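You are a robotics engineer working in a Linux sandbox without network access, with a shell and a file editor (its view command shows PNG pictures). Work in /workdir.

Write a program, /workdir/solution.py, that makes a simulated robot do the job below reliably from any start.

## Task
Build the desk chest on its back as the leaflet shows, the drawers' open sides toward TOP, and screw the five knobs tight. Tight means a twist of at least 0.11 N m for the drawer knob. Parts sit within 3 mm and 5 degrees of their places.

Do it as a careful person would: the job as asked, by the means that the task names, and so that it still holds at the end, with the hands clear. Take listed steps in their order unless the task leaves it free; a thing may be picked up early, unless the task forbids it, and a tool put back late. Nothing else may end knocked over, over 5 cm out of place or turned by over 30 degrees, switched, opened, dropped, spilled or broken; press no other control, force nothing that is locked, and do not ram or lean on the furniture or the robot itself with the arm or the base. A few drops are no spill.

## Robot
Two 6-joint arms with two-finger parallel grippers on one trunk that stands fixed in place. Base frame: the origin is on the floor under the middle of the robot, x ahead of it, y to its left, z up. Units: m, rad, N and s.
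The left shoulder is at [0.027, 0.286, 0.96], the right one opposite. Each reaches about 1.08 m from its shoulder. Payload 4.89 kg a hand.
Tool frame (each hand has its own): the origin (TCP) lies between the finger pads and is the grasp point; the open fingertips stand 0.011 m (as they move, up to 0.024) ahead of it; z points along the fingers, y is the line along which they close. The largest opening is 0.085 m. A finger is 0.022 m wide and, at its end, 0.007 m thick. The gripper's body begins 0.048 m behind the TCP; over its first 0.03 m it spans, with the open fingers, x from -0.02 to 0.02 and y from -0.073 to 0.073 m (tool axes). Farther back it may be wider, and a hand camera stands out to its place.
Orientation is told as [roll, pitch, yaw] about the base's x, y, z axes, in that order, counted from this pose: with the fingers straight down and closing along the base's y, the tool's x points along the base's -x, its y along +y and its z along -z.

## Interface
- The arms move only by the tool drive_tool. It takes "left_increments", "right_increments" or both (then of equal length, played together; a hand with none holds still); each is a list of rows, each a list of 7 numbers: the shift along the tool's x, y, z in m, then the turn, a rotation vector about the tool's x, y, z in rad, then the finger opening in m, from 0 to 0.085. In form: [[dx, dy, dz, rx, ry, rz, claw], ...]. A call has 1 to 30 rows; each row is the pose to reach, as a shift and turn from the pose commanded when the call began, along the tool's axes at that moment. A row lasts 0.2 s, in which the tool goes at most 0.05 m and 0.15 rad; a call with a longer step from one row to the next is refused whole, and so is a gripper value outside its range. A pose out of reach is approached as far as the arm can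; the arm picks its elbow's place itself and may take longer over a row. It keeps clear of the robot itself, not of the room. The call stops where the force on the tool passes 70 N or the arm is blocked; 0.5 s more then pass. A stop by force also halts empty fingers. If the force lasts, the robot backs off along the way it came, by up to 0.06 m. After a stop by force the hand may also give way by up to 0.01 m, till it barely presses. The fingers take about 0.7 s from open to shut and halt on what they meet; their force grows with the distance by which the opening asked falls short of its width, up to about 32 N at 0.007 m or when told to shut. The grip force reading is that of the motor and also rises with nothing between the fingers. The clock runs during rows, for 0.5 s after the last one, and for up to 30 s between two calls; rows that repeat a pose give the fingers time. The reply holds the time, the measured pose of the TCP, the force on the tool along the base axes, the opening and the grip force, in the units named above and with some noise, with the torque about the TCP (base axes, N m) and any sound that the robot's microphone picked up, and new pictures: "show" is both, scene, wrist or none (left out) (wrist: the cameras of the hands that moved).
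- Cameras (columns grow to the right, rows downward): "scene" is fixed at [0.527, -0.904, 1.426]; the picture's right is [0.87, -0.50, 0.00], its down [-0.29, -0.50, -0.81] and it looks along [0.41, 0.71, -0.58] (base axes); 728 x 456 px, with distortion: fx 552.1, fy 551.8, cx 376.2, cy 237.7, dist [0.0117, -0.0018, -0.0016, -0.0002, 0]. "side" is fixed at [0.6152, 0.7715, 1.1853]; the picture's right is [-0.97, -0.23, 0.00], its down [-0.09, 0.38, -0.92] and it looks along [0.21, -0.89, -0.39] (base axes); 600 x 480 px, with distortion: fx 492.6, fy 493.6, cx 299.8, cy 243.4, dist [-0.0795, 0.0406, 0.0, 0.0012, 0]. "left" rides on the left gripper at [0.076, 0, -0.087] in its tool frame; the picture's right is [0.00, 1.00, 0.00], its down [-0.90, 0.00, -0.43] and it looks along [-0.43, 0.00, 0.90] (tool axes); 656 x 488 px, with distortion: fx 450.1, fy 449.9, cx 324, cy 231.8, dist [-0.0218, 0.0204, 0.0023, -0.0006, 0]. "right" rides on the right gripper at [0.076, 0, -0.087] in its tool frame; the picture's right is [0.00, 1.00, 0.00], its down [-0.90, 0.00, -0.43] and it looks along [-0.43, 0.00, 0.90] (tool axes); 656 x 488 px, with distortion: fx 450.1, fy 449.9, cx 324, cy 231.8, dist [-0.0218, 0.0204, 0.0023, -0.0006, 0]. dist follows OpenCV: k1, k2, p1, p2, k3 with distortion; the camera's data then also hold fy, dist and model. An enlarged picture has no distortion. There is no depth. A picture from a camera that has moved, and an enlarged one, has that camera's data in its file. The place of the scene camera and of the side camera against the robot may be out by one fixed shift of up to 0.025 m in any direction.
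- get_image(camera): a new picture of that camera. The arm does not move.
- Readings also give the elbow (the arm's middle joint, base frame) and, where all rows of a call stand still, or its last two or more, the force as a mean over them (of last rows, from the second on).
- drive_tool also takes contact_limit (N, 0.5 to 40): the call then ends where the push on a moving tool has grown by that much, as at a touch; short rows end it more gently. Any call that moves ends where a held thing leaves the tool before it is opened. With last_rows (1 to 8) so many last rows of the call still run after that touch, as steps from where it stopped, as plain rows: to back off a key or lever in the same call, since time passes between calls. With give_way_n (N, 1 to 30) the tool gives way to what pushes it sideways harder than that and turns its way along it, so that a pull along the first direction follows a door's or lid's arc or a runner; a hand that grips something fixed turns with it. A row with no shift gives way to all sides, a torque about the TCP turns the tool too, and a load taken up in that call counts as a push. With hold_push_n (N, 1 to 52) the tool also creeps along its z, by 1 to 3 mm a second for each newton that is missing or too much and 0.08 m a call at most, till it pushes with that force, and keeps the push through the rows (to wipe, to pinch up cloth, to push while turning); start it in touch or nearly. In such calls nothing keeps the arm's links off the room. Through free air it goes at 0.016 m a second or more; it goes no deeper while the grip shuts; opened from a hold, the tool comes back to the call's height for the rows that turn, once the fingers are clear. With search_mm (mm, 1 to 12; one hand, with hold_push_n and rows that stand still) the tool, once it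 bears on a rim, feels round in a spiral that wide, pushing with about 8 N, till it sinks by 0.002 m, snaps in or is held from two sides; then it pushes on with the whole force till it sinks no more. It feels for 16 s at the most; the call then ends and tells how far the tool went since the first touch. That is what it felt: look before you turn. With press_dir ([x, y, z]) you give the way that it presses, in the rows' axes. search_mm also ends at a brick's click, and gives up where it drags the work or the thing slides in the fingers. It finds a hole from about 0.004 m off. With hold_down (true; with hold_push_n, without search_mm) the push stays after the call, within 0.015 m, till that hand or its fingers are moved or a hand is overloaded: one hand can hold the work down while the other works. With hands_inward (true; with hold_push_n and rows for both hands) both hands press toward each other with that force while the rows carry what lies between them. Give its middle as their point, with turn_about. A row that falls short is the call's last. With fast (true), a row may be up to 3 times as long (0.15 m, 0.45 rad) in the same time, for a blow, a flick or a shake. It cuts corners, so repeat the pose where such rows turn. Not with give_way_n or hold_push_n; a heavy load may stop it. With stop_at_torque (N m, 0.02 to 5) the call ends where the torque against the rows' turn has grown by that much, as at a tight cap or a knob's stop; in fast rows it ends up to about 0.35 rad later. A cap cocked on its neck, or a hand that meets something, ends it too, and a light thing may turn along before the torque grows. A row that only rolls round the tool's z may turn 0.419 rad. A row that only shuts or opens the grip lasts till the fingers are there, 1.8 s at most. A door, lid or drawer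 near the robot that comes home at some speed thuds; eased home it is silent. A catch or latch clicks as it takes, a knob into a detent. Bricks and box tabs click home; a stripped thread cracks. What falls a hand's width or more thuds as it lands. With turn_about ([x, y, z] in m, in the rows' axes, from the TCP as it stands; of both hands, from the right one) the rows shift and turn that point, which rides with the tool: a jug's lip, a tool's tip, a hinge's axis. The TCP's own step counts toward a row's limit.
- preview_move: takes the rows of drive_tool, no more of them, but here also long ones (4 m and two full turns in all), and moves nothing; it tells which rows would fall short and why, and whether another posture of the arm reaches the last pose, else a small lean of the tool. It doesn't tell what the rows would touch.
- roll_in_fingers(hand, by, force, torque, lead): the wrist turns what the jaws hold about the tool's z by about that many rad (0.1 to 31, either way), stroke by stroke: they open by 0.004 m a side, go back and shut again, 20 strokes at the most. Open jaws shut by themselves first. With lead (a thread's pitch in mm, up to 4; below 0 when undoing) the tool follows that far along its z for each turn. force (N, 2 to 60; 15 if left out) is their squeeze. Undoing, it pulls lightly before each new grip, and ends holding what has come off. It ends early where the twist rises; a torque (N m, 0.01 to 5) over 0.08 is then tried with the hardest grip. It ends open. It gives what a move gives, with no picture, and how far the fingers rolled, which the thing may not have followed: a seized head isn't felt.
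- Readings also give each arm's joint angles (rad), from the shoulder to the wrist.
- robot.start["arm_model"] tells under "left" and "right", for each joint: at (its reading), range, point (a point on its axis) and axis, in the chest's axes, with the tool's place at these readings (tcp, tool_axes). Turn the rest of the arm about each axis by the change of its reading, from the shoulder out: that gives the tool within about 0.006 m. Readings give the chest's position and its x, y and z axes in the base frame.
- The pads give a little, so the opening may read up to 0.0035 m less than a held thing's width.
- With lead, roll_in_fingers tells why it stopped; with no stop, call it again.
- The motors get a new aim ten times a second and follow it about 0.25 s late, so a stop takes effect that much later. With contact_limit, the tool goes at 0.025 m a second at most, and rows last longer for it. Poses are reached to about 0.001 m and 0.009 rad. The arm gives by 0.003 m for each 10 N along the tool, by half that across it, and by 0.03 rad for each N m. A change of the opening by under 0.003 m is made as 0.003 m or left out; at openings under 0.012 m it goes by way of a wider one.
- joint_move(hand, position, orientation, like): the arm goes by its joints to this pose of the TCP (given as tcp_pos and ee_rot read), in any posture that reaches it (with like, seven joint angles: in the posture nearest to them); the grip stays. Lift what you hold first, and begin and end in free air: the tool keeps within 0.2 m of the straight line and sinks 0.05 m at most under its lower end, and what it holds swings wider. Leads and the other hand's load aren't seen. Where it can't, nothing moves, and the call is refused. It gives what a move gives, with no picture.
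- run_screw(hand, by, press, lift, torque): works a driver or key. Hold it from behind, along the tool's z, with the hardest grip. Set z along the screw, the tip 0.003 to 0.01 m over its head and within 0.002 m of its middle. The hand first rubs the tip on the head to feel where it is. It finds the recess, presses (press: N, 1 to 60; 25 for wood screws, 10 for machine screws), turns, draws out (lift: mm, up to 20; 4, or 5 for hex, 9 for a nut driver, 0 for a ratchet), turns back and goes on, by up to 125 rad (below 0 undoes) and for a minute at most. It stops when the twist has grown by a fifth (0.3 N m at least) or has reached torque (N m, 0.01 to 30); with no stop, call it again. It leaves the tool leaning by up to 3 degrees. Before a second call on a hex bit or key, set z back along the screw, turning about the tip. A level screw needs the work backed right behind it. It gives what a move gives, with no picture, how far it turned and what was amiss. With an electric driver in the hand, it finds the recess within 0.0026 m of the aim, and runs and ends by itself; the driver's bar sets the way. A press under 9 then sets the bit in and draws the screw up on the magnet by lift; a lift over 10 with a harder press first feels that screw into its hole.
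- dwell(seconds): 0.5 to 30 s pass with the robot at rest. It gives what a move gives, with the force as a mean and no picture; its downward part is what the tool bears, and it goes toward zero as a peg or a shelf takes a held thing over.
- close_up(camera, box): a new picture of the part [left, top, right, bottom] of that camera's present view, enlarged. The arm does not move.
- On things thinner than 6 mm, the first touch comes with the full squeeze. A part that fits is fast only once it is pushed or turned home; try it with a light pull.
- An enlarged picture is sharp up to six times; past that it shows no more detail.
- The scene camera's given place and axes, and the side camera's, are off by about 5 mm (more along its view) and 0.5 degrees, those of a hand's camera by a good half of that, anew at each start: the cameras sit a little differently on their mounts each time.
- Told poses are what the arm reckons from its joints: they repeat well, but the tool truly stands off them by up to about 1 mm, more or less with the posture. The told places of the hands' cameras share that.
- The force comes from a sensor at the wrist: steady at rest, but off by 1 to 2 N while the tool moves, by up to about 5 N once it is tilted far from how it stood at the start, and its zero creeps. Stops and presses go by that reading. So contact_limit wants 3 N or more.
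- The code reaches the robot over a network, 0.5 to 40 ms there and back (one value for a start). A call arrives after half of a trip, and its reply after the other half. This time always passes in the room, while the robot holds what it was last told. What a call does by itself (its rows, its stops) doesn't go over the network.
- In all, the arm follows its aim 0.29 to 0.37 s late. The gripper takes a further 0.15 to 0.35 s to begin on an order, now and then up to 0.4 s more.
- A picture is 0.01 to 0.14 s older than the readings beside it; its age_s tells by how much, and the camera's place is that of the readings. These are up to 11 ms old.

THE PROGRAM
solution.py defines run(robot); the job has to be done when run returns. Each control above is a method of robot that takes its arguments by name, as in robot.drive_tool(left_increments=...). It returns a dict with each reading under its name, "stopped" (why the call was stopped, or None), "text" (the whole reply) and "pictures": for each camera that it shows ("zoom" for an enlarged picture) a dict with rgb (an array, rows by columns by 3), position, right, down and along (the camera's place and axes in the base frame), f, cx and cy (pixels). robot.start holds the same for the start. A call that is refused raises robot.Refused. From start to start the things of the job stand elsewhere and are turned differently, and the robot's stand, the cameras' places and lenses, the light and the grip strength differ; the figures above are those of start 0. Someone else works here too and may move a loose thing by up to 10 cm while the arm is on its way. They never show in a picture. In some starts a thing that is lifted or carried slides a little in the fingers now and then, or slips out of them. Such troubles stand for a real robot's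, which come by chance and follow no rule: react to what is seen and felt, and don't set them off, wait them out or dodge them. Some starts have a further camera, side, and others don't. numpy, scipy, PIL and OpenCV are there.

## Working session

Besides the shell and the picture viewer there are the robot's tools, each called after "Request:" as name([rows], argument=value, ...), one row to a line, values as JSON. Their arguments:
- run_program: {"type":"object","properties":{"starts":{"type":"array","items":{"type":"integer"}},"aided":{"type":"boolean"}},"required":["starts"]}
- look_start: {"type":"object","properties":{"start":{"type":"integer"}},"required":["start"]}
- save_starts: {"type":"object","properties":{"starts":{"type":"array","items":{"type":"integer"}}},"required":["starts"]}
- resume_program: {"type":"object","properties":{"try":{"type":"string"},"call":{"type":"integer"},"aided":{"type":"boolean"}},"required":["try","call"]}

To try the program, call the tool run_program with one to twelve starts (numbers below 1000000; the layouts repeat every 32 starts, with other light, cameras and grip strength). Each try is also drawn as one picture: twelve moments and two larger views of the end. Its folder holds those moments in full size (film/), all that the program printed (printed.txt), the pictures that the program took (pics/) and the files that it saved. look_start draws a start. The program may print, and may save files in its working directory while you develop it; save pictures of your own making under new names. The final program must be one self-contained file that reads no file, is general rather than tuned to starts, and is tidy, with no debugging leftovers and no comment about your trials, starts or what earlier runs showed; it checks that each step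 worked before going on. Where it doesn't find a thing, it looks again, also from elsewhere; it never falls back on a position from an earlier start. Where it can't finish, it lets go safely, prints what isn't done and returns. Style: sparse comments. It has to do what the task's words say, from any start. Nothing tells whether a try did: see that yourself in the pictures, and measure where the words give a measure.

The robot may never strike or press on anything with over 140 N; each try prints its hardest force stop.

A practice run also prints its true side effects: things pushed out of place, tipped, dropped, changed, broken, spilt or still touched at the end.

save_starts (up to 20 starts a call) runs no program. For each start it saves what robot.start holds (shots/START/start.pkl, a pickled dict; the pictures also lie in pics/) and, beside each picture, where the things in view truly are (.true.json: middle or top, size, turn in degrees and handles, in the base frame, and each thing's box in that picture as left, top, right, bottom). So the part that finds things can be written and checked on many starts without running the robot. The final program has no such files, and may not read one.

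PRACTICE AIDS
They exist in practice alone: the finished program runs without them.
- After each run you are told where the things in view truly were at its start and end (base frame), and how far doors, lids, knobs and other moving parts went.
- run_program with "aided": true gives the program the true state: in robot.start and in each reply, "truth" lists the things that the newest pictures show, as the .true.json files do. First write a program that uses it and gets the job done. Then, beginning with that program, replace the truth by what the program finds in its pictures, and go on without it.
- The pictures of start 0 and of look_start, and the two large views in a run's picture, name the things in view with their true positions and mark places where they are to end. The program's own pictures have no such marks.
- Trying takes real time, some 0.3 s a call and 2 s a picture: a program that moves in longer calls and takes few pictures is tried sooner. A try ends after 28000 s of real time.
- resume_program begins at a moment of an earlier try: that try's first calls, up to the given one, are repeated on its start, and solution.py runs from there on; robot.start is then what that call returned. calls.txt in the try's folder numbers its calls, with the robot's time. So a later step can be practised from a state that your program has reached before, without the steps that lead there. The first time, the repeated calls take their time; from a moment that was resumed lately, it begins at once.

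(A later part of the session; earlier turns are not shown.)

```bash
cd /workdir && cat src/d_arm.py src/e_station.py
```

```text
# ---------------------------------------------------------------- the arms

SLACK = 0.010  # the least by which the fingers open wider than what they take
BLANKET = block((-0.6, 0.6), (-0.9, 0.9), (-0.1, 0.1))  # an empty hand travels over all that may stand on the bench
DETOURS = [(0, 0), (-0.04, 0), (-0.1, 0), (-0.2, 0), (-0.3, 0), (-0.1, 0.1), (-0.1, -0.1), (0, 0.1), (0, -0.1), (0.06, 0)]


def camera_pose(target, distance, heading, dip):
    """The pose of the tool from which its camera looks at the target."""
    along = np.array([math.cos(heading) * math.cos(dip), math.sin(heading) * math.cos(dip), -math.sin(dip)])
    return tool(target - along * distance, heading, dip + 0.444 - PI / 2) @ frame((-0.076, 0, 0.087))


def backed(T, by=0.05):
    return T @ frame(-by * Z)


class Arm:
    """Hold is the pose of the tool in the frame of its load; failed lists poses at which a step did not work."""

    def __init__(self, robot, name):
        self.robot, self.name = robot, name
        self.side = 1 if name == "left" else -1
        self.shoulder = np.array([0.06, 0.42 * self.side, 0.96])
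        self.station, self.mount = frame((0.85, 0, 0.74)), np.eye(4)
        self.claw, self.failed = OPEN, []
        self.load = self.hold = self.width = None
        self.read(robot.start)
        self.aim = self.told

    def read(self, reply):
        self.reply = reply
        self.told = tool(reply[self.name + "_tcp_pos"], *reply[self.name + "_ee_rot"][::-1])
        self.force = self.station[:3, :3].T @ reply[self.name + "_force"]
        self.moment = self.station[:3, :3].T @ reply[self.name + "_moment"]
        self.gap = reply[self.name + "_opening"]

    @property
    def pose(self):
        return inv(self.station) @ self.told

    @property
    def goal(self):
        return inv(self.station) @ self.aim

    @property
    def base(self):
        return carry(inv(self.station), self.shoulder)

    def heading(self, point):
        return math.atan2(point[1] - self.base[1], point[0] - self.base[0])

    def posture(self, T):
        """The reach to spare (-1 where a joint is out of its range), the last joint's angle, the wrist's three joints."""
        T = self.station @ T
        wrist = place(T) - 0.242 * T[..., :3, 2] - self.shoulder
        offset = self.side * np.arcsin(0.134 / np.maximum(norm(wrist[..., :2], axis=-1), 0.2))
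        azimuth = np.arctan2(wrist[..., 1], wrist[..., 0]) + offset
        across = vectors(-np.sin(azimuth), np.cos(azimuth), 0)
        link = np.cross(T[..., :3, 2], across)
        spin = np.arctan2(*(-np.sum(T[..., :3, k] * link, -1) for k in (1, 0)))
        knee = wrist - 0.1 * unit(link)
        joints = np.stack([wrist, knee, knee + self.side * 0.134 * across], -2)
        spare = 0.817 - norm(joints[..., 2, :], axis=-1)
        able = (norm(link, axis=-1) > 0.4) & (abs(spin) < 2.9) & (spare < 0.52) & (self.side * wrist[..., 1] > -0.7)
        return np.where(able, spare, -1), spin, carry(inv(self.station), joints + self.shoulder)

    def spare(self, T):
        return self.posture(T)[0]

    def balls(self, T, gap, slack=0.0):
        centres, radii = hand_balls(gap, slack)
        return np.concatenate([carry(T, centres), self.posture(T)[2]], -2), np.r_[radii, [0.062] * 3]

    def room(self, T, gap, boxes, slack=0.0, far=0.02):
        return clearance(*self.balls(T, gap, slack), boxes, far)

    def drive(self, poses, claw=None, **options):
        """Runs through the poses. Tells whether a touch ended the move."""
        claws = np.broadcast_to(self.claw if claw is None else claw, len(poses))
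        self.claw = claws[-1]
        for first in range(0, len(poses), 30):
            steps = inv(self.goal) @ np.array(poses[first:first + 30])
            rows = np.round(np.c_[place(steps), turn_of(steps), claws[first:first + 30]], 4)
            self.read(self.robot.drive_tool(**{self.name + "_increments": rows.tolist()}, **options))
            start, self.aim = self.aim, self.aim @ frame(rows[-1, :3], rows[-1, 3:6])
            why = self.reply["stopped"]
            if why and "as far along as the tool got" in why:
                way = unit(place(self.aim) - place(start))
                self.aim = frame(way * (way @ (place(self.told) - place(self.aim)))) @ self.aim
                return True
            if why:
                self.aim = self.told
                if self.load and ("left the tool" in why or self.gap < self.width - 0.004):
                    self.lose_load()
                if "torque grew" in why:
                    return True
                raise Trouble(f"the {self.name} arm stopped: {why}")
        if norm(place(self.told) - place(self.aim)) > 0.02:
            self.aim = self.told
            raise Trouble(f"the {self.name} arm fell short")
        return False

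    def lose_load(self):
        thing, self.load = self.load, None
        thing.pose, thing.lost = self.pose @ inv(self.hold), True
        self.grip(self.width + SLACK)
        self.move(backed(self.goal), step=0.02)
        raise Dropped(f"a {thing.shape.name} slipped out of the fingers")

    def move(self, *poses, step=0.04, swing=0.13, stay=0, **options):
        path = [self.goal]
        for T in poses:
            path.extend(between(path[-1], T, step, swing))
        return self.drive(path[1:] + path[-1:] * stay, **options)

    def grip(self, claw):
        self.drive([self.goal], claw=min(claw, OPEN))

    def rest(self, rows=4):
        """Stands still, for steady readings."""
        self.drive([self.goal] * rows)

    def settle(self, T, lever=0.05):
        """Moves to T and takes out what the joints fall short of it."""
        self.move(T)
        for attempt in range(5):
            miss = inv(T) @ self.pose
            if math.hypot(norm(place(miss)), lever * norm(turn_of(miss))) < 0.0008 + 0.0001 * attempt:
                break
            self.aim = self.told
            self.move(T)

    def route(self, start, end, boxes, load=None):
        """A way over the boxes, or None. A load, given as points in the tool frame, is carried as low as may be."""
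        step, margin = (0.04, 0.03) if load is None else (0.02, 0.025)
        routes = []
        for (x, y), turns in itertools.product(DETOURS, (0, 1, -1)):
            stops = [start, shifted(start, x, y), shifted(end, x, y), end]
            legs = [between(a, b, step, 0.125, n) for a, b, n in zip(stops, stops[1:], (0, turns, 0))]
            path = np.concatenate([[start], *legs, [end]] if x or y else [[start], legs[1], [end]])
            if self.spare(path[1:]).min() < -0.1:
                continue
            if load is not None:
                path[:, 2, 3] = min(start[2, 3], end[2, 3])
            centres, radii = self.balls(path, OPEN if load is None else self.width)
            if load is None:
                needed = path[:, 2, 3] + headroom(centres, radii, boxes + [BLANKET], margin)
            else:
                centres, radii = np.concatenate([centres, carry(path, load)], 1), np.r_[radii, [0.004] * len(load)]
                needed = path[:, 2, 3] + headroom(centres, radii, boxes, margin)
            needed[[0, -2]] = np.maximum(needed[[0, -2]], (start[2, 3], end[2, 3]))
            count = np.arange(len(path))
            path[:, 2, 3] = np.max(needed - 0.04 * np.maximum(abs(count[:, None] - count) - 0.5, 0), 1)
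            path[-1] = end
            if self.spare(path[1:]).min() >= min(0.002, self.spare(start) - 0.003) and needed.max() < 0.75:
                if load is None:
                    return path
                middles = carry(path, load.mean(0))
                off_bench = clearance(middles[:, None] * (1, 1, 0), 0, [BENCH]) > 0
                routes.append((np.sum(0.02 + carry(path, load)[..., 2].min(1) + off_bench), len(routes), path))
        return min(routes)[2] if routes else None

    def travel(self, end, boxes, **options):
        load = self.load and carry(inv(self.hold), self.load.shape.core)
        path = self.route(self.goal, end, boxes, load)
        if path is None:
            raise Trouble(f"the {self.name} arm has no way to {np.round(place(end), 3)}")
        self.move(*path[int(np.allclose(path[0], self.goal)):], step=0.048, swing=0.14, **options)
        lag = inv(self.aim) @ self.told
        self.aim = self.aim @ frame(0.3 * place(lag), 0.3 * turn_of(lag))

    def look(self):
        return View(self.robot.get_image(camera=self.name)["pictures"][self.name], self)


# ---------------------------------------------------------------- the station

SCREWS = np.array([(-0.0048 + a * 0.028, b * 0.1506, 0.0096) for a in (-1, 1) for b in (-1, 1)]
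                  + [(0.0028 + a * 0.1041, b * 0.038, 0.0096) for a in (-1, 1) for b in (-1, 1)]
                  + [(-0.0148, 0.197, 0.0185), (-0.0148, 0.443, 0.0185), (-0.1928, 0.197, 0.0185)])


def spot_station(view):
    """Where the back panel lies between its red stops, with the rack to its left; a pose and a score."""
    step = 0.003
    grid = level_grid((0, 0, PANEL_TOP), (0.45, 0.6), step)
    seen = view.shows(grid)
    rgb = view.colours(grid)
    picture = np.dstack([np.clip(redness(rgb), -0.1, 0.3) * 3, np.log(rgb[..., 0] + 20) * 0.5]).astype(np.float32)
    picture[~seen] = np.median(picture[seen], 0)
    best = (0, None)
    for yaw in np.arange(-0.4, 0.41, 0.025):
        x, y, _ = np.moveaxis(carry(upright((0, 0, 0), -yaw), level_grid((0, 0, 0), (0.14, 0.21), step)), -1, 0)
        model = np.zeros(x.shape + (2,), np.float32)
        model[(abs(x - 0.0028) < 0.114) & (abs(y) < 0.048)] = (1, 0.15)
        model[(abs(x + 0.0048) < 0.038) & (abs(y) < 0.16)] = (1, 0.15)
        model[(abs(x - 0.0028) < 0.0935) & (abs(y) < 0.14)] = (0.35, 0.45)
        model[(x < 0.145) & (y > 0.185)] = (1, 0)
        scores = cv2.matchTemplate(picture, model, cv2.TM_CCOEFF_NORMED)
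        i, j = np.unravel_index(scores.argmax(), scores.shape)
        if scores[i, j] > best[0]:
            best = scores[i, j], upright((*grid[i + x.shape[0] // 2, j + x.shape[1] // 2, :2], 0), yaw)
    return best


def find_screw(view, spot, within):
    """The pixel of a grey screw head on red near the spot, if one shows."""
    if not view.shows(spot, 12):
        return None
    step = 0.00025
    grid = level_grid(spot, within + 0.006, step)
    red = redness(view.colours(grid))
    radius = norm(level_grid((0, 0, 0), 0.006, step), axis=-1)
    ring, head = (radius > 0.004) & (radius < 0.0058), radius < 0.0032
    scores = cv2.filter2D(red, -1, (ring / ring.sum() - head / head.sum()).astype(np.float32))
    scores[norm(grid - spot, axis=-1) > within] = 0
    if scores.max() < 0.1:
        return None
    centre = grid[np.unravel_index(scores.argmax(), scores.shape)]
    for _ in range(4):
        radius = norm(grid - centre, axis=-1)
        around = red[(radius > 0.0045) & (radius < 0.006)]
        contrast = np.median(around) - np.median(red[radius < 0.0025])
        if around.std() >= 0.25 * contrast:
            return None
        weights = np.clip(((np.median(around) - red) / contrast - 0.25) * 2, 0, 1) * (radius < 0.005)
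        centre = np.tensordot(weights, grid, 2) / weights.sum()
    return view.project(centre)


def fit_frames(arm, views, within):
    """Fits the station's pose and the camera's seat on the hand to the screws. Gives the count of good ones."""
    sightings = []
    for view in views:
        found = [(screw, find_screw(view, screw, within)) for screw in SCREWS]
        found = [pair for pair in found if pair[1] is not None]
        if found:
            sightings.append((view, *map(np.array, zip(*found))))
    if not sightings:
        return 0
    start = np.r_[place(arm.mount), turn_of(arm.mount), place(arm.station), turn_of(arm.station)]
    usual = np.r_[np.zeros(6), start[6:9], 0, 0, start[11]]
    spread = np.array([0.004] * 3 + [0.006] * 3 + [0.03, 0.03, 0.01, 0.002, 0.002, 0.05])

    def misses(p):
        mount, back = frame(p[:3], p[3:6]), inv(frame(p[6:9], p[9:]))
        errors = [view.project(screws, back @ view.told @ mount) - pixels for view, screws, pixels in sightings]
        return np.r_[np.concatenate(errors).ravel(), 0.5 * (p - usual) / spread]

    fit = least_squares(misses, start, x_scale=0.001, loss="soft_l1", f_scale=0.5)
    arm.mount, arm.station = frame(fit.x[:3], fit.x[3:6]), frame(fit.x[6:9], fit.x[9:])
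    for view in views:
        view.pose = inv(arm.station) @ view.told @ arm.mount
    return int(np.sum(norm(fit.fun[:-12].reshape(-1, 2), axis=1) < 1))
```

```bash
cd /workdir && cat src/f_plan.py
```

```text
# ---------------------------------------------------------------- holds and plans

PAD = table(np.linspace(-0.009, 0.009, 5), 0, -np.arange(0.0015, 0.036, 0.004))
QUARTER_TURNS = frame(turn=PI / 2 * np.array([0 * X, X, -X, Y, -Y, 2 * X]))
EXTRA_MOVE = 1.0

Grip = namedtuple("Grip", "arm pose hold width tool")
Plan = namedtuple("Plan", "cost take put seat meeting", defaults=(None, None))


class Holds(namedtuple("Holds", "pose width lever cost")):
    """Poses of the tool on a shape; the lever leads from the pads to the shape's middle, in the tool's axes."""

    def some(self, index):
        return Holds(*(field[index] for field in self))

    def varied(self, costs, count):
        """The cheapest holds, none much like another."""
        costs, chosen = costs.copy(), []
        while len(chosen) < count and costs.min() < np.inf:
            chosen.append(costs.argmin())
            costs[norm(self.pose - self.pose[chosen[-1]], axis=1) @ (2, 0, 6, 60) < 1] = np.inf
        return np.array(chosen, int)


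def holds_at(poses, width, touches, costs):
    levers = -np.einsum("...j,...jk->...k", touches, poses[:, :3, :3])
    return Holds(poses, np.full(len(poses), width), levers, costs + np.zeros(len(poses)))


def pinches(shape, box, axis):
    """The holds with the pads on the two faces of the box that lie across the axis."""
    axes = box.pose.copy()
    axes[:3, :3] = np.roll(axes[:3, :3], 1 - axis, 1)
    half = np.roll(box.half, 1 - axis)
    width, steps = 2 * half[1], np.clip(half / 5, 0.002, 0.02)
    u, v = (step * np.arange(-n, n + 1) for step, n in zip(steps[::2], ((half + 0.008) // steps)[::2]))
    u, v, angle, flip = table(u, v, np.arange(48) * PI / 24, (0, PI)).T
    tips = axes @ frame(vectors(u, 0, v), vectors(0, angle, 0)) @ upright(0 * Z, flip)
    centres, radii = hand_balls(width, SLACK)
    tips = tips[clearance(carry(backed(tips, fingertip(width)), centres), radii, shape.solids, 0.01) > min(0.002, (OPEN - width) / 2 - 0.001)]
    touching = [clearance(carry(tips, PAD + way * (half[1] - 0.001) * Y)[..., None, :], 0, shape.solids, 0.001) < 0 for way in (-1, 1)]
    share = np.sqrt(touching[0].mean(1) * touching[1].mean(1))
    keep = share > 0.06
    weights = (touching[0] | touching[1])[keep, :, None]
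    touches = np.sum(carry(tips[keep], PAD) * weights, 1) / weights.sum(1)
    return holds_at(backed(tips[keep], fingertip(width)), width, touches, 0.15 / share[keep] + 2 * (width > OPEN - SLACK) + 0.5 * (box is not shape.body))


def stud_holds():
    """A corner of each pad on the stud of a drawer."""
    yaw, pitch = table(np.arange(24) * PI / 12, np.r_[-11:-3, 4:12] / 10).T
    corner = vectors(0.0025 * (1 / np.tan(pitch) - np.tan(pitch)), 0, DRAWER_HEIGHT / 2 + 0.001)
    poses = upright(0 * Z, yaw) @ tool(corner, 0, pitch) @ frame(vectors(0.011 * np.sign(pitch), 0, -fingertip(0.006)))
    return holds_at(poses, 0.006, DRAWER_HEIGHT / 2 * Z, 2)


def knob_hold(pitch, aside=0.0, bite=0.006):
    return tool(0.0035 * Z, 0, pitch) @ frame(vectors(aside, 0, bite - fingertip(KNOB_WIDTH)))


@lru_cache
def holds_of(shape):
    if shape is KNOB:
        pitch, aside, bite = table(np.arange(-31, 32) / 10, np.arange(-2, 3) * 0.003, (0.004, 0.006, 0.009)).T
        return holds_at(knob_hold(pitch, aside, bite), KNOB_WIDTH, 0.0035 * Z, 100 * abs(aside) + 0.3 * (bite != 0.006))
    groups = [pinches(shape, shape.body, axis) for axis in range(3) if 2 * shape.body.half[axis] < OPEN + 1e-6]
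    if shape in DRAWERS:
        groups += [pinches(shape, wall, wall.half.argmin()) for wall in shape.solids[:-1] if wall.half.argmin() != 1] + [stud_holds()]
    return Holds(*map(np.concatenate, zip(*groups)))


def effort(tools, levers, room):
    """The cost of a tilted hand, a load off its middle and little room."""
    overhang = norm(np.einsum("...jk,...k->...j", tools[..., :2, :3], levers), axis=-1)
    tilt = np.arccos(np.clip(-tools[..., 2, 2], -1, 1))
    return np.where(room > 0.0012, tilt ** 2 + 150 * overhang ** 2 + 0.002 / np.clip(room, 0.001, 0.02), np.inf)


@lru_cache
def rests_of(shape):
    """The poses in which the shape can be set down, and what each hold costs in each of them on an open bench."""
    holds, poses, costs = holds_of(shape), [], []
    centres, radii = hand_balls(holds.width, SLACK)
    for turn in QUARTER_TURNS:
        size = abs(turn[:3, :3]) @ shape.body.half
        T = shifted(turn, z=size[2])
        if size[2] < 9 * size.min() and min(corners(box)[:, 2].min() for box in shape.boxes(T)) > -0.001:
            tools = T @ holds.pose
            room = np.min(carry(tools, centres)[..., 2] - radii, 1)
            poses.append(T)
            costs.append(effort(tools, holds.lever, room * (tools[:, 2, 2] < -0.25)) + 0.04 * size[2] / size.min())
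    return np.array(poses), np.array(costs)


def raised(tools, by):
    return shifted(tools, z=np.maximum(by, 0.16 - tools[..., 2, 3]))


def leaning(tools, lean):
    """The tool's poses on a board that is tipped toward the robot, to be within reach."""
    tipped = frame(turn=-lean * Y) @ tools
    tipped[..., :3, 3] = place(tools) - 0.04 * lean * X
    return tipped


def strain(arm, tools, holds, boxes, lift=0.0, fall=0.0):
    """What it costs the arm to work at each pose; the load may be let go as far over its place as it may fall."""
    costs = np.full(tools.shape[:-2], np.inf)
    at = np.array(np.nonzero(tools[..., 2, 2] < 0.1))
    T = tools[tuple(at)]
    spare = np.minimum.reduce([arm.spare(T), arm.spare(raised(backed(T), 0)), arm.spare(shifted(T, z=lift))])
    at, T, spare = at[:, spare > 0.005], T[spare > 0.005], spare[spare > 0.005]
    centres, radii = arm.balls(T, holds.width[at[-1]], SLACK)
    rise = headroom(centres, radii, boxes, 0.003, 0.004, fall) if fall > 0.004 else np.zeros(len(T))
    room = clearance(centres + rise[:, None, None] * Z, radii, boxes, 0.02) * (rise <= fall)
    shun = sum(3 * (norm(T - tried, axis=1) @ (1, 0, 3, 50) < 1) for tried in arm.failed)
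    costs[tuple(at)] = effort(T, holds.lever[at[-1]], room) + 0.004 / spare + 0.02 * arm.posture(T)[1] ** 2 + 8 * rise + shun
    return costs


def ready(shape, T):
    """Drawers and knobs go in only from where they stand upright, as only then are they seen well enough."""
    return T[..., 2, 2] > (0.97 if shape is KNOB or shape in DRAWERS else -2)


class Planner:
    """Chooses how to get a thing into one of the seats: at once, from hand to hand, or by way of a free spot."""

    def __init__(self, bench, thing, seats):
        self.bench, self.thing, self.seats = bench, thing, seats
        self.shape, self.holds, self.boxes = thing.shape, holds_of(thing.shape), bench.boxes(thing)
        self.takes = {arm: self.ways_to_take(arm) for arm in bench.arms}
        self.puts = {arm: np.array([self.put_costs(arm, seat) + 0.3 * rank for rank, seat in enumerate(seats)]) for arm in bench.arms}

    def ways_to_take(self, arm):
        """For each hold: the cost, the thing's pose in the likeness that suits best, and the tool's pose."""
        poses = self.thing.pose @ (SPINS if self.shape is KNOB else self.shape.turns)
        tools = poses[:, None] @ self.holds.pose
        turned_over = 0.5 * (np.arange(len(poses))[:, None] > 0) * (self.shape is not KNOB)
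        costs = strain(arm, tools, self.holds, self.boxes, 0.04) + turned_over
        if self.shape in BOARDS and abs(self.thing.pose[0, 1]) > 0.95:
            for lean in np.arange(0.04, 0.3, 0.03):
                if costs.min() > 2 + 20 * lean:
                    tipped = leaning(poses[:, None] @ self.holds.pose, lean)
                    others = strain(arm, tipped, self.holds, self.boxes, 0.04) + turned_over + 20 * lean
                    tools[others < costs], costs = tipped[others < costs], np.minimum(others, costs)
        best = costs.argmin(0), np.arange(costs.shape[1])
        return costs[best] + self.holds.cost, poses[best[0]], tools[best]

    def put_costs(self, arm, seat):
        if self.shape is not KNOB:
            tools = seat.pose @ self.holds.pose
            costs = strain(arm, tools, self.holds, self.boxes, self.shape.guide + 0.025, self.shape.guide / 3)
            return np.where((tools[:, 2, 2] < -0.4) & (self.holds.width > 0.008), costs, np.inf)
        costs = np.full(len(self.holds.cost), np.inf)
        for k in np.nonzero((self.holds.cost == 0) & (self.holds.pose[:, 2, 2] < -0.69) & (self.holds.pose[:, 0, 2] >= 0))[0]:
            low, high = sweep(arm, seat.pose, self.holds.pose[k], self.boxes)
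            if high - low > 1.2:
                costs[k] = 1.5 / (high - low)
        return costs

    def take(self, arm, k):
        _, poses, tools = self.takes[arm]
        return Grip(arm, poses[k], self.holds.pose[k], self.holds.width[k], tools[k])

    def grip_at(self, arm, k, pose):
        return Grip(arm, pose, self.holds.pose[k], self.holds.width[k], pose @ self.holds.pose[k])

    def direct(self):
        for arm in self.bench.arms:
            costs = self.takes[arm][0] + self.puts[arm]
            n, k = np.unravel_index(costs.argmin(), costs.shape)
            if ready(self.shape, self.thing.pose):
                yield Plan(costs[n, k], self.take(arm, k), self.grip_at(arm, k, self.seats[n].pose), self.seats[n])

    def by_way_of_bench(self):
        holds, (rests, rest_costs) = self.holds, rests_of(self.shape)
        puts = {arm: costs.min(0) + holds.cost for arm, costs in self.puts.items()}
        last = np.where(ready(self.shape, rests), np.min(rest_costs + np.minimum(*puts.values()), 1), np.inf)
        to_come = np.minimum(last, 20)
        for _ in range(3):
            to_come = np.minimum(to_come, [np.min(costs + rest_costs + holds.cost + to_come[:, None]) + EXTRA_MOVE for costs in rest_costs])
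        options = [(self.takes[arm][0] + rest_costs[n] + to_come[n], arm, n) for arm in self.bench.arms for n in range(len(rests))]
        for hoped, arm, n in sorted(options, key=lambda option: option[0].min())[:4]:
            first = holds.varied(hoped, 5)
            poses, costs = self.bench.free_spots(self.thing, rests[n])
            if not len(first) or not len(poses):
                continue
            costs = costs[:, None] + strain(arm, poses[:, None] @ holds.pose[first], holds.some(first), self.boxes, 0.04) + self.takes[arm][0][first]
            poses, costs = poses[costs.min(1) < np.inf], costs[costs.min(1) < np.inf]
            after = np.full(len(poses), 30 if last[n] <= to_come[n] else to_come[n], float)
            for other, put in puts.items():
                second = holds.varied(rest_costs[n] + put, 8)
                if len(second) and last[n] <= to_come[n]:
                    again = strain(other, poses[:, None] @ holds.pose[second], holds.some(second), self.boxes, 0.04) + put[second]
                    after = np.minimum(after, again.min(1))
            if len(poses):
                costs += after[:, None] + EXTRA_MOVE
                spot, k = np.unravel_index(costs.argmin(), costs.shape)
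                yield Plan(costs[spot, k], self.take(arm, first[k]), self.grip_at(arm, first[k], poses[spot]))

    def hand_to_hand(self):
        holds, middle = self.holds, np.mean([arm.base for arm in self.bench.arms], 0)
        x, z, yaw, tilt = table((0.58, 0.66), (0.13, 0.17, 0.21), np.arange(8) * PI / 4, (0, 0.8, -0.8)).T
        meetings = upright(vectors(middle[0] + x, middle[1], z), yaw) @ frame(turn=vectors(tilt, 0, 0))
        meetings = meetings[clearance(carry(meetings, self.shape.core), 0, self.boxes) > 0.03]
        for giver, taker in itertools.permutations(self.bench.arms):
            puts = self.puts[taker].min(0) + holds.cost
            first, second = holds.varied(self.takes[giver][0], 12), holds.varied(puts, 60)
            if not (len(first) and len(second) and len(meetings)):
                continue
            tools = meetings[:, None] @ holds.pose[first], meetings[:, None] @ holds.pose[second]
            gives = strain(giver, tools[0], holds.some(first), self.boxes) + self.takes[giver][0][first]
            gets = strain(taker, tools[1], holds.some(second), self.boxes) + puts[second]
            costs = gives[:, :, None] + gets[:, None] + 10 * meetings[:, 2, 3, None, None]
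            for m, a, b in np.transpose(np.unravel_index(np.argsort(costs, None)[:20000], costs.shape)):
                if costs[m, a, b] == np.inf:
                    break
                one, radii = giver.balls(tools[0][m, a], holds.width[first[a]], 0.02)
                other, _ = taker.balls(tools[1][m, b], holds.width[second[b]], 0.02)
                apart = norm(one[:, None] - other, axis=-1) - radii[:, None] - radii
                if apart.min() > 0.02 and giver.side * (one[-3, 1] - other[-3, 1]) > 0.25:
                    seat = self.seats[self.puts[taker][:, second[b]].argmin()]
                    yield Plan(costs[m, a, b] + EXTRA_MOVE, self.take(giver, first[a]), self.grip_at(taker, second[b], seat.pose), seat, meetings[m])
                    break

    def best(self, aside=False):
        plans = []
        for ways, enough in [(self.by_way_of_bench, 0)] if aside else [(self.direct, 3), (self.by_way_of_bench, 9), (self.hand_to_hand, 0)]:
            if ways != self.hand_to_hand or self.shape is SIDE or self.shape in BOARDS:
                plans += [plan for plan in ways() if plan.cost < np.inf]
            if any(plan.cost < enough for plan in plans):
                break
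        return min(plans, key=lambda plan: plan.cost, default=None)


def sweep(arm, seat, hold, boxes):
    """The widest range of yaws through which the hand can turn a knob that sits there."""
    yaws = arm.heading(place(seat)) + np.arange(-2.7, 2.71, 0.15)
    tools = upright(place(seat), yaws) @ hold
    free = (np.minimum(arm.spare(tools), arm.spare(shifted(tools, z=0.03))) > 0.01) & (arm.room(tools, KNOB_WIDTH, boxes, SLACK) > 0.002)
    run = max((list(run) for able, run in itertools.groupby(range(len(yaws)), free.__getitem__) if able), key=len, default=[0])
    return yaws[run[0]], yaws[run[-1]]
```

```bash
cd /workdir && cat src/g_bench.py src/h_moves.py
```

```text
# ---------------------------------------------------------------- what is where

class Seat:
    def __init__(self, name, shape, x, y, yaw=0.0, turn=0):
        self.name, self.shape = name, shape
        self.pose = upright((x, y, RIM + shape.height / 2 * (1 if shape is KNOB else -1)), yaw) @ HALF_TURNS[turn]


class Thing:
    """While it is lost, its pose only tells where to begin the search."""

    def __init__(self, seats, pose, lost=False):
        self.shape, self.seats, self.pose, self.lost, self.seat = seats[0].shape, seats, pose, lost, None


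CELLS = [(WIDE, 0.026, 0.061), (WIDE, 0.026, -0.061), (SMALL, -0.037, 0.081), (SMALL, -0.037, 0), (SMALL, -0.037, -0.081)]
STEPS = [
    [Seat("right side", SIDE, 0, -0.1235), Seat("left side", SIDE, 0, 0.1235, turn=1)],
    [Seat("floor", FLOOR, 0.0575, 0, PI / 2), Seat("top", TOP, -0.0685, 0, PI / 2), Seat("shelf", SHELF, -0.0055, 0, PI / 2)],
    [Seat("right divider", DIVIDER, -0.037, -0.0405), Seat("left divider", DIVIDER, -0.037, 0.0405),
     Seat("lower divider", DIVIDER, 0.026, 0)],
    [Seat("right foot", FOOT, 0.0865, -0.1235), Seat("left foot", FOOT, 0.0865, 0.1235)],
    [Seat(f"drawer {k}", shape, x, y, -PI / 2) for k, (shape, x, y) in enumerate(CELLS, 1)],
    [Seat(f"knob {k}", KNOB, x, y) for k, (_, x, y) in enumerate(CELLS, 1)],
]
RACK_SLOTS = [(-0.1095, 0.365), (-0.1095, 0.420), (0.011, 0.320), (0.061, 0.320), (0.111, 0.320),
              (-0.064, 0.206), (-0.064, 0.258), (-0.064, 0.310), (-0.159, 0.225), (-0.159, 0.295)]
LOOSE_AREA = np.array([0.03, -0.22, 0]), (0.3, 0.42)
SURVEY = [(-0.08, -0.05, 0.3, 1.3), (0.08, -0.15, 0.5, 1.25), (-0.02, -0.42, 0, 1.3), (0.12, -0.42, -0.3, 1.1), (0, -0.25, -0.7, 1.15)]
ROUND = [(0, 1.45), (-0.55, 0.9), (-1.1, 1.2), (0, 0.85), (0.55, 1.15), (1.1, 0.9), (1.5, 1.25)]
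WALL = block((0.36, 0.45), (-0.9, 0.9), (0, 0.8))


class Bench:
    """The two arms, and what is known to stand on the bench."""

    def __init__(self, robot):
        self.arms = self.left, self.right = Arm(robot, "left"), Arm(robot, "right")
        self.parked, self.leaflet, self.things = None, None, []
        for seat, (x, y) in zip(itertools.chain(*STEPS), RACK_SLOTS):
            self.things.append(Thing([seat], frame((x, y, 0.004 + seat.shape.height / 2) - place(seat.pose)) @ seat.pose))
        for step in STEPS[-2:]:
            self.things += [Thing([other for other in step if other.shape is seat.shape], frame(LOOSE_AREA[0]), True) for seat in step]

    def known(self, but=None):
        things = [(thing.shape, thing.pose) for thing in self.things if not thing.lost and thing is not but]
        return things + ([] if self.leaflet is None else [(LEAFLET, self.leaflet)])

    def boxes(self, but=None):
        unseen = [block((0.14, 0.4), (-0.65, 0.6), (0, 0.26))] if self.leaflet is None else []
        return FIXTURES + [WALL] + unseen + [box for shape, T in self.known(but) for box in shape.boxes(T)]

    def lost(self):
        return sorted((thing for thing in self.things if thing.lost), key=lambda thing: -norm(thing.shape.body.half))

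    def free_spots(self, thing, rest):
        """Poses on the open bench for a thing that lies as in rest, and what each costs."""
        x, y, yaw = table(np.arange(-0.2, 0.11, 0.025), np.arange(-0.56, 0.56, 0.04), np.arange(8) * PI / 4).T
        poses = upright(vectors(x, y, 0), yaw) @ rest
        points = carry(poses, thing.shape.core)
        room = clearance(points, 0.004, self.boxes(thing)[1:], 0.07)
        inside = np.min(BENCH.half[:2] - abs(points[..., :2] - place(BENCH.pose)[:2]), (1, 2))
        way = sum(norm(place(poses) - place(T), axis=1) for T in (thing.pose, thing.pose, thing.seats[0].pose))
        free = (room > 0.012) & (inside > 0.04)
        return poses[free], 0.015 / room[free] + (0.1 if thing.shape is KNOB else 0.03) / inside[free] + 0.5 * way[free]

    def park(self, arm):
        spot = carry(inv(arm.station), arm.shoulder + (0.45, 0.05 * arm.side, 0.08))
        arm.travel(tool(spot, arm.heading(spot)), self.boxes())

    def clear_for(self, arm):
        other = self.left if arm is self.right else self.right
        if other is not self.parked:
            self.park(other)
        self.parked = other
        return arm

    def nearer(self, point):
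        return self.clear_for(min(self.arms, key=lambda arm: norm(point - arm.base) + 0.1 * (arm is self.parked)))

    def look(self, arm, target, distance, swing, dip, screens=()):
        """Takes a picture from about the wanted direction, or from the nearest one in reach that the screens leave open."""
        tries = table((0, 0.3, -0.3, 0.6, -0.6, 1, -1), (0, -0.15, 0.15, -0.3, 0.3, -0.45), (0, 0.05, 0.1, 0.2, 0.3))
        poses = np.array([camera_pose(target, distance + extra, arm.heading(target) + swing + aside, dip + steeper)
                          for aside, steeper, extra in tries])
        rays = carry(poses, (0.076, 0, -0.087)) - target
        costs = abs(tries) @ (1, 2, 4) + 1.5 * np.any([ray_hits(box, target, rays) < 1 for box in screens], 0)
        boxes = self.boxes()
        able = (arm.spare(poses) > 0.015) & (arm.room(poses, OPEN, boxes + [BLANKET], far=0.04) > 0.03)
        for T in poses[able][np.argsort(costs[able], kind="stable")]:
            if arm.route(arm.goal, T, boxes) is not None:
                arm.travel(T, boxes, claw=OPEN, stay=2)
                return arm.look()
        raise Trouble(f"the {arm.name} camera cannot see {np.round(target, 3)}")

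    def look_round(self, centre, distance, sides, thing=None):
        arm = self.nearer(centre)
        screens = [box for shape, T in self.known(thing) for box in shape.boxes(T)] if thing else ()
        return [self.look(arm, centre, distance, swing, dip, screens) for swing, dip in sides]

    def locate_station(self, arm):
        """Finds the station, then measures it and the hand's camera from many sides. Gives the views."""
        self.clear_for(arm)
        for y in (0, 0.15, -0.15, 0.3, -0.3):
            score, found = spot_station(self.look(arm, y * Y, 0.6, -arm.heading(y * Y), 1.15))
            if score > 0.5:
                arm.station = arm.station @ found
                break
        else:
            raise Trouble("the back panel is not to be seen")
        views, good, middle = [], 0, np.array([-0.02, 0.04 + 0.06 * arm.side, PANEL_TOP])
        for farther in (0, 0.04):
            for swing, dip, distance in ((0, 1.1, 0.36), (0.6, 0.85, 0.42), (1.2, 1.25, 0.3), (0.5, 1.5, 0.28), (-0.1, 0.8, 0.36),
                                         (-0.5, 1.45, 0.4), (-1.2, 1.2, 0.3), (-0.7, 0.9, 0.34)):
                views.append(self.look(arm, middle, distance + farther, swing, dip))
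                good = fit_frames(arm, views, 0.015 if good < 10 else 0.008)
            if fit_frames(arm, views, 0.004) >= 28:
                return views
        raise Trouble("the screws of the jig are not to be seen")

    def check(self, thing, views):
        """Fits a thing's pose anew. If the views show that it is not there, it counts as lost."""
        scene, shape = Scene(views, self.known(thing)), thing.shape
        if scene.tally(shape.edges, thing.pose)[1] > 0.08:
            T = scene.knob_at(place(thing.pose)) if shape is KNOB and not thing.seat else scene.refine(shape, thing.pose)
            thing.lost = scene.score(shape, T) < 0.4
            if thing.seat and (thing.lost or not sits(T, thing.seat)):
                thing.seat = None
            if not thing.lost and not thing.seat:
                thing.pose = T
        return not thing.lost

    def study(self, thing):
        """Looks closely at a thing before it is taken; for a drawer, until its open side is clear."""
        shape, views = thing.shape, []
        target = place(thing.pose) + 0.6 * (abs(thing.pose[2, :3]) @ shape.body.half) * Z
        ahead = self.nearer(target).heading(target)
        first = np.clip(wrap(2 * (math.atan2(thing.pose[1, 1], thing.pose[0, 1]) - ahead)) / 2, -0.9, 0.9)
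        distance = 0.2 + norm(shape.body.half)
        for sides in [(first, 0.9), (first - math.copysign(1, first), 1.1)], [(first, 0.7)], [(1.2, 0.8)], [(-1.2, 0.8)]:
            views += self.look_round(target, distance, sides, thing)
            if not self.check(thing, views):
                raise Trouble(f"a {shape.name} is no longer where it was")
            if shape not in DRAWERS or not ready(shape, thing.pose):
                return
            scene = Scene(views, self.known(thing))
            votes = scene.open_side(shape, thing.pose)
            if abs(votes) >= 2:
                thing.pose = scene.refine(shape, thing.pose @ HALF_TURNS[0 if votes > 0 else 3])
                return
        thing.pose = scene.variant(shape, thing.pose)

    def survey(self):
        """Looks over the loose drawers and knobs, and finds those that stand on the bench."""
        arm = self.clear_for(self.right)
        views = [self.look(arm, np.array([x, y, 0]), 0.5, heading - arm.heading((x, y)), dip) for x, y, heading, dip in SURVEY]
        for thing in self.things[len(RACK_SLOTS):]:
            if not thing.lost and not thing.seat:
                self.check(thing, views)
        for shape in (WIDE, SMALL, KNOB):
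            missing, scene = [thing for thing in self.lost() if thing.shape is shape], Scene(views, self.known())
            if missing:
                if shape is KNOB:
                    poses = map(scene.knob_at, scene.brass_spots(*LOOSE_AREA, 0.02))
                else:
                    poses = [scene.variant(shape, scene.refine(shape, T)) for T in scene.standing_drawers(shape, *LOOSE_AREA)]
                for thing, (score, T) in zip(missing, scene.ranked(shape, poses)):
                    if score > 0.45 and Scene([], self.known()).fits(shape, T):
                        thing.pose, thing.lost = T, False

    def search(self, views, centre):
        """Searches the views for what is lost, and makes sure of it from close by."""
        for thing in self.lost():
            for score, T in Scene(views, self.known()).search(thing.shape, centre, 0.17)[:1]:
                if score > 0.35:
                    size = norm(thing.shape.body.half)
                    scene = Scene(self.look_round(place(T), 0.2 + size, ROUND[::2], thing), self.known())
                    score, T = max([(scene.score(thing.shape, T), T)] + scene.search(thing.shape, place(T), 0.03 + size), key=lambda pair: pair[0])
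                    if score > 0.48:
                        thing.pose, thing.lost = T, False

    def review(self, centre):
        """Looks at a place from many sides, checks what should be there and searches for what is lost."""
        centre = np.array([*centre[:2], 0.03])
        views = self.look_round(centre, 0.38, ROUND)
        self.search(views, centre)
        near = [thing for thing in self.things if not thing.lost and norm(place(thing.pose) - centre) < 0.25]
        if not all([self.check(thing, views) for thing in near]):
            self.search(views, centre)

    def find_lost(self):
        """Searches the whole bench, beginning where the thing was last seen."""
        if any(thing.shape is KNOB or thing.shape in DRAWERS for thing in self.lost()):
            self.survey()
        for thing in self.lost():
            centres = table((-0.12, 0.1), np.arange(-0.5, 0.51, 0.2), 0)
            for centre in [place(thing.pose), *sorted(centres, key=lambda centre: norm(centre - place(thing.pose)))]:
                if thing.lost:
                    self.review(centre)


def sits(T, seat):
    """Whether a thing at T is home."""
    miss = inv(seat.pose) @ T
    swing = math.acos(min(1, miss[2, 2])) if seat.shape is KNOB else norm(turn_of(miss))
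    return norm(place(miss)) < 0.003 and swing < (0.3 if seat.shape is KNOB else 0.07)


# ---------------------------------------------------------------- taking and putting

NUDGES = np.array([(0, 0), (1.5, 0), (-1.5, 0), (0, 1.5), (0, -1.5), (1.5, 1.5), (-1.5, -1.5), (1.5, -1.5), (-1.5, 1.5),
                   (3, 0), (-3, 0), (0, 3), (0, -3)]) / 1000


def in_pads(T):
    """The part of a small move that is left once the pads have centred and squared what is between them."""
    return frame(place(T) * (1, 0, 1), turn_of(T) * Y)


def squeeze_in(arm, T):
    """Gets the fingers round a thing as wide as they open: one goes down beside it and pushes, then the other follows."""
    def at(aside, short, roll):
        return T @ frame((0, aside - OPEN / 2, 0.011 - short), roll * X) @ frame((0, OPEN / 2, -0.011))

    arm.move(at(-0.003, 0.03, -0.08))
    if arm.move(at(-0.003, 0.006, -0.08), step=0.005, contact_limit=8):
        return True
    arm.move(at(0.002, 0.006, -0.08), step=0.001)
    arm.move(at(0.0036, 0.006, 0), swing=0.01, stay=2)
    return arm.move(at(0.0036, 0, 0), step=0.001, contact_limit=12)


def close_on(arm, thing, grip, T):
    """Goes in with open fingers and grips."""
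    opening = arm.claw
    arm.move(backed(T))
    touched = squeeze_in(arm, T) if grip.width > OPEN - SLACK else arm.move(T, step=0.005, contact_limit=10)
    miss = inv(T) @ arm.pose
    if not touched or miss[2, 3] > -0.003:
        if touched:
            arm.move(shifted(arm.goal, z=0.001))
            miss = inv(T) @ arm.pose
        arm.grip(0)
        if -0.004 < arm.gap - grip.width < 0.003:
            arm.load, arm.hold, arm.width = thing, grip.hold @ in_pads(miss), grip.width
            return
        arm.grip(opening)
    arm.move(backed(arm.goal), step=0.01)
    raise Trouble(f"the fingers did not get hold of a {thing.shape.name}")


def opening_at(arm, T, width, boxes):
    return min(OPEN, width + next((slack for slack in (0.02, 0.015) if arm.room(T, width, boxes, slack) > 0.003), SLACK))


def take(bench, thing, grip):
    arm, shape = bench.clear_for(grip.arm), thing.shape
    arm.travel(backed(grip.tool), bench.boxes(), claw=opening_at(arm, grip.tool, grip.width, bench.boxes(thing)), stay=2)
    scene = Scene([arm.look()], bench.known(thing))
    freedom = (0.0003, 0.0003, 0, 0, 0, 0 if shape is KNOB else 0.005)
    seen = scene.refine(shape, grip.pose, freedom, level_axes(grip.pose), (8, 6, 4, 3, 2))
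    if scene.tally(shape.edges, seen)[1] > 0.04 and scene.score(shape, seen) < 0.25:
        thing.lost = True
        raise Trouble(f"a {shape.name} is no longer where it was")
    close_on(arm, thing, grip, seen @ inv(grip.pose) @ grip.tool)
    regard(bench, arm, first=True)
    if arm.move(shifted(arm.goal, z=0.018), step=0.005, contact_limit=35):
        arm.move(shifted(arm.goal, z=-0.002))
        let_go(bench, arm)
        raise Trouble(f"a {shape.name} is stuck")


def regard(bench, arm, first=False):
    """Sees how the load sits in the fingers, in case it has slid."""
    shape, scene = arm.load.shape, Scene([arm.look()], bench.known(arm.load))
    x, z, turn = table(np.arange(-4, 5) * 0.002, np.arange(-2, 14) * 0.0015, np.arange(-12, 13) * 0.02).T
    poses = arm.pose @ frame(vectors(x, 0, z), vectors(0, turn, 0)) @ inv(arm.hold)
    fits = [scene.refine(shape, T, (0.002, 0, 0.002, 0, 0.03, 0), arm.hold) for T in [arm.pose @ inv(arm.hold), *scene.best(shape.edges[::2], poses, 3)]]
    scores = [scene.match(shape.edges, T) - 0.08 * (k > 0) for k, T in enumerate(fits)]
    hold = inv(fits[np.argmax(scores)]) @ arm.pose
    moved = inv(arm.hold) @ hold
    if not first and max(scores) > 0.4 and (norm(place(moved)) > 0.002 or norm(turn_of(moved)) * norm(shape.body.half) > 0.002):
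        arm.hold = hold
    return hold, max(scores)


def let_go(bench, arm):
    thing, arm.load = arm.load, None
    thing.pose = arm.pose @ inv(arm.hold)
    arm.grip(opening_at(arm, arm.pose, arm.width, bench.boxes(thing)))
    arm.move(backed(arm.goal), step=0.012)


def bring(bench, arm, T):
    """Carries the load to a little over T."""
    arm.travel(shifted(T, z=0.025) @ arm.hold, bench.boxes(arm.load), stay=2)
    regard(bench, arm)


def set_down(bench, arm, T):
    bring(bench, arm, T)
    arm.move(shifted(T, z=0.008) @ arm.hold, step=0.01)
    arm.move(shifted(T, z=-0.008) @ arm.hold, step=0.003, contact_limit=4)
    let_go(bench, arm)


def unload(bench, arm):
    """Sets the load down on the best free spot, however it is held."""
    holds, options = holds_at(arm.hold[None], arm.width, place(arm.hold)[None], 0), []
    for rest in rests_of(arm.load.shape)[0]:
        poses, costs = bench.free_spots(arm.load, rest)
        costs = costs + strain(arm, poses[:, None] @ holds.pose, holds, bench.boxes(arm.load))[:, 0]
        options += [(costs.min(), poses[costs.argmin()])] if len(costs) else []
    set_down(bench, arm, min(options, key=lambda option: option[0])[1])


def hand_over(bench, giver, grip, meeting):
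    thing, taker = giver.load, grip.arm
    bring(bench, giver, shifted(meeting, z=-0.025))
    giver.settle(meeting @ giver.hold, 0.12)
    thing.pose = giver.pose @ inv(giver.hold)
    bench.parked = None
    centres, radii = giver.balls(giver.pose, giver.width)
    boxes = bench.boxes() + [Box(frame(centre), np.full(3, 0.7 * radius)) for centre, radius in zip(centres, radii)]
    taker.travel(backed(thing.pose @ grip.hold), boxes, claw=min(OPEN, grip.width + 0.025))
    close_on(taker, thing, grip, thing.pose @ grip.hold)
    let_go(bench, giver)
    bench.clear_for(taker)


def enter(arm, T, guide, lever):
    """Brings the load into the mouth of its guides; tells whether it went in."""
    arm.settle(shifted(T, z=guide + 0.004), lever)
    arm.rest()
    force, moment = arm.force, arm.moment
    for depth in (0.002, 0.004, 0.007):
        arm.move(shifted(T, z=max(guide - depth, -0.001)), step=0.002, stay=3)
        twist = norm((arm.moment - moment)[:2])
        if twist > 0.25 or arm.force[2] - force[2] > 12:
            break
        if arm.pose[2, 3] - T[2, 3] < guide - 0.003 and twist < 0.2:
            return True
    arm.move(shifted(T, z=guide + 0.005), step=0.004)
    return False


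def slide(arm, T, press):
    """Pushes the load down its guides, yielding to them sideways; tells whether it got to T."""
    for limit in (10, 14, 18):
        drift = place(arm.pose) - place(arm.goal)
        T = shifted(T, *drift[:2] * (abs(drift[:2]) > 0.0007))
        arm.move(shifted(T, z=-press), step=0.005, contact_limit=limit)
        left = arm.pose[2, 3] - T[2, 3]
        arm.move(shifted(T, z=left + 0.001))
        if left < 0.0025:
            return True
    return False


def put_in(bench, arm, seat):
    """Slides the load into its seat. Where the fingers have no room, it glides the last bit by itself."""
    thing, guide = arm.load, seat.shape.guide
    bring(bench, arm, shifted(seat.pose, z=guide))
    for attempt, (x, y) in enumerate(NUDGES):
        if attempt % 4 == 1:
            regard(bench, arm)
        T = shifted(seat.pose, x, y) @ arm.hold
        if enter(arm, T, guide, norm(seat.shape.body.half[:2])):
            early, = headroom(*arm.balls(T[None], arm.width, SLACK), bench.boxes(thing), 0.003, 0.001, guide / 2)
            if slide(arm, shifted(T, z=early), 0 if early else 0.005):
                let_go(bench, arm)
                return
            arm.move(shifted(arm.goal, z=T[2, 3] + guide + 0.01 - arm.goal[2, 3]), step=0.005, contact_limit=35)
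            raise Trouble(f"the {seat.name} jams")
    raise Trouble(f"the {seat.name} does not go in")
```

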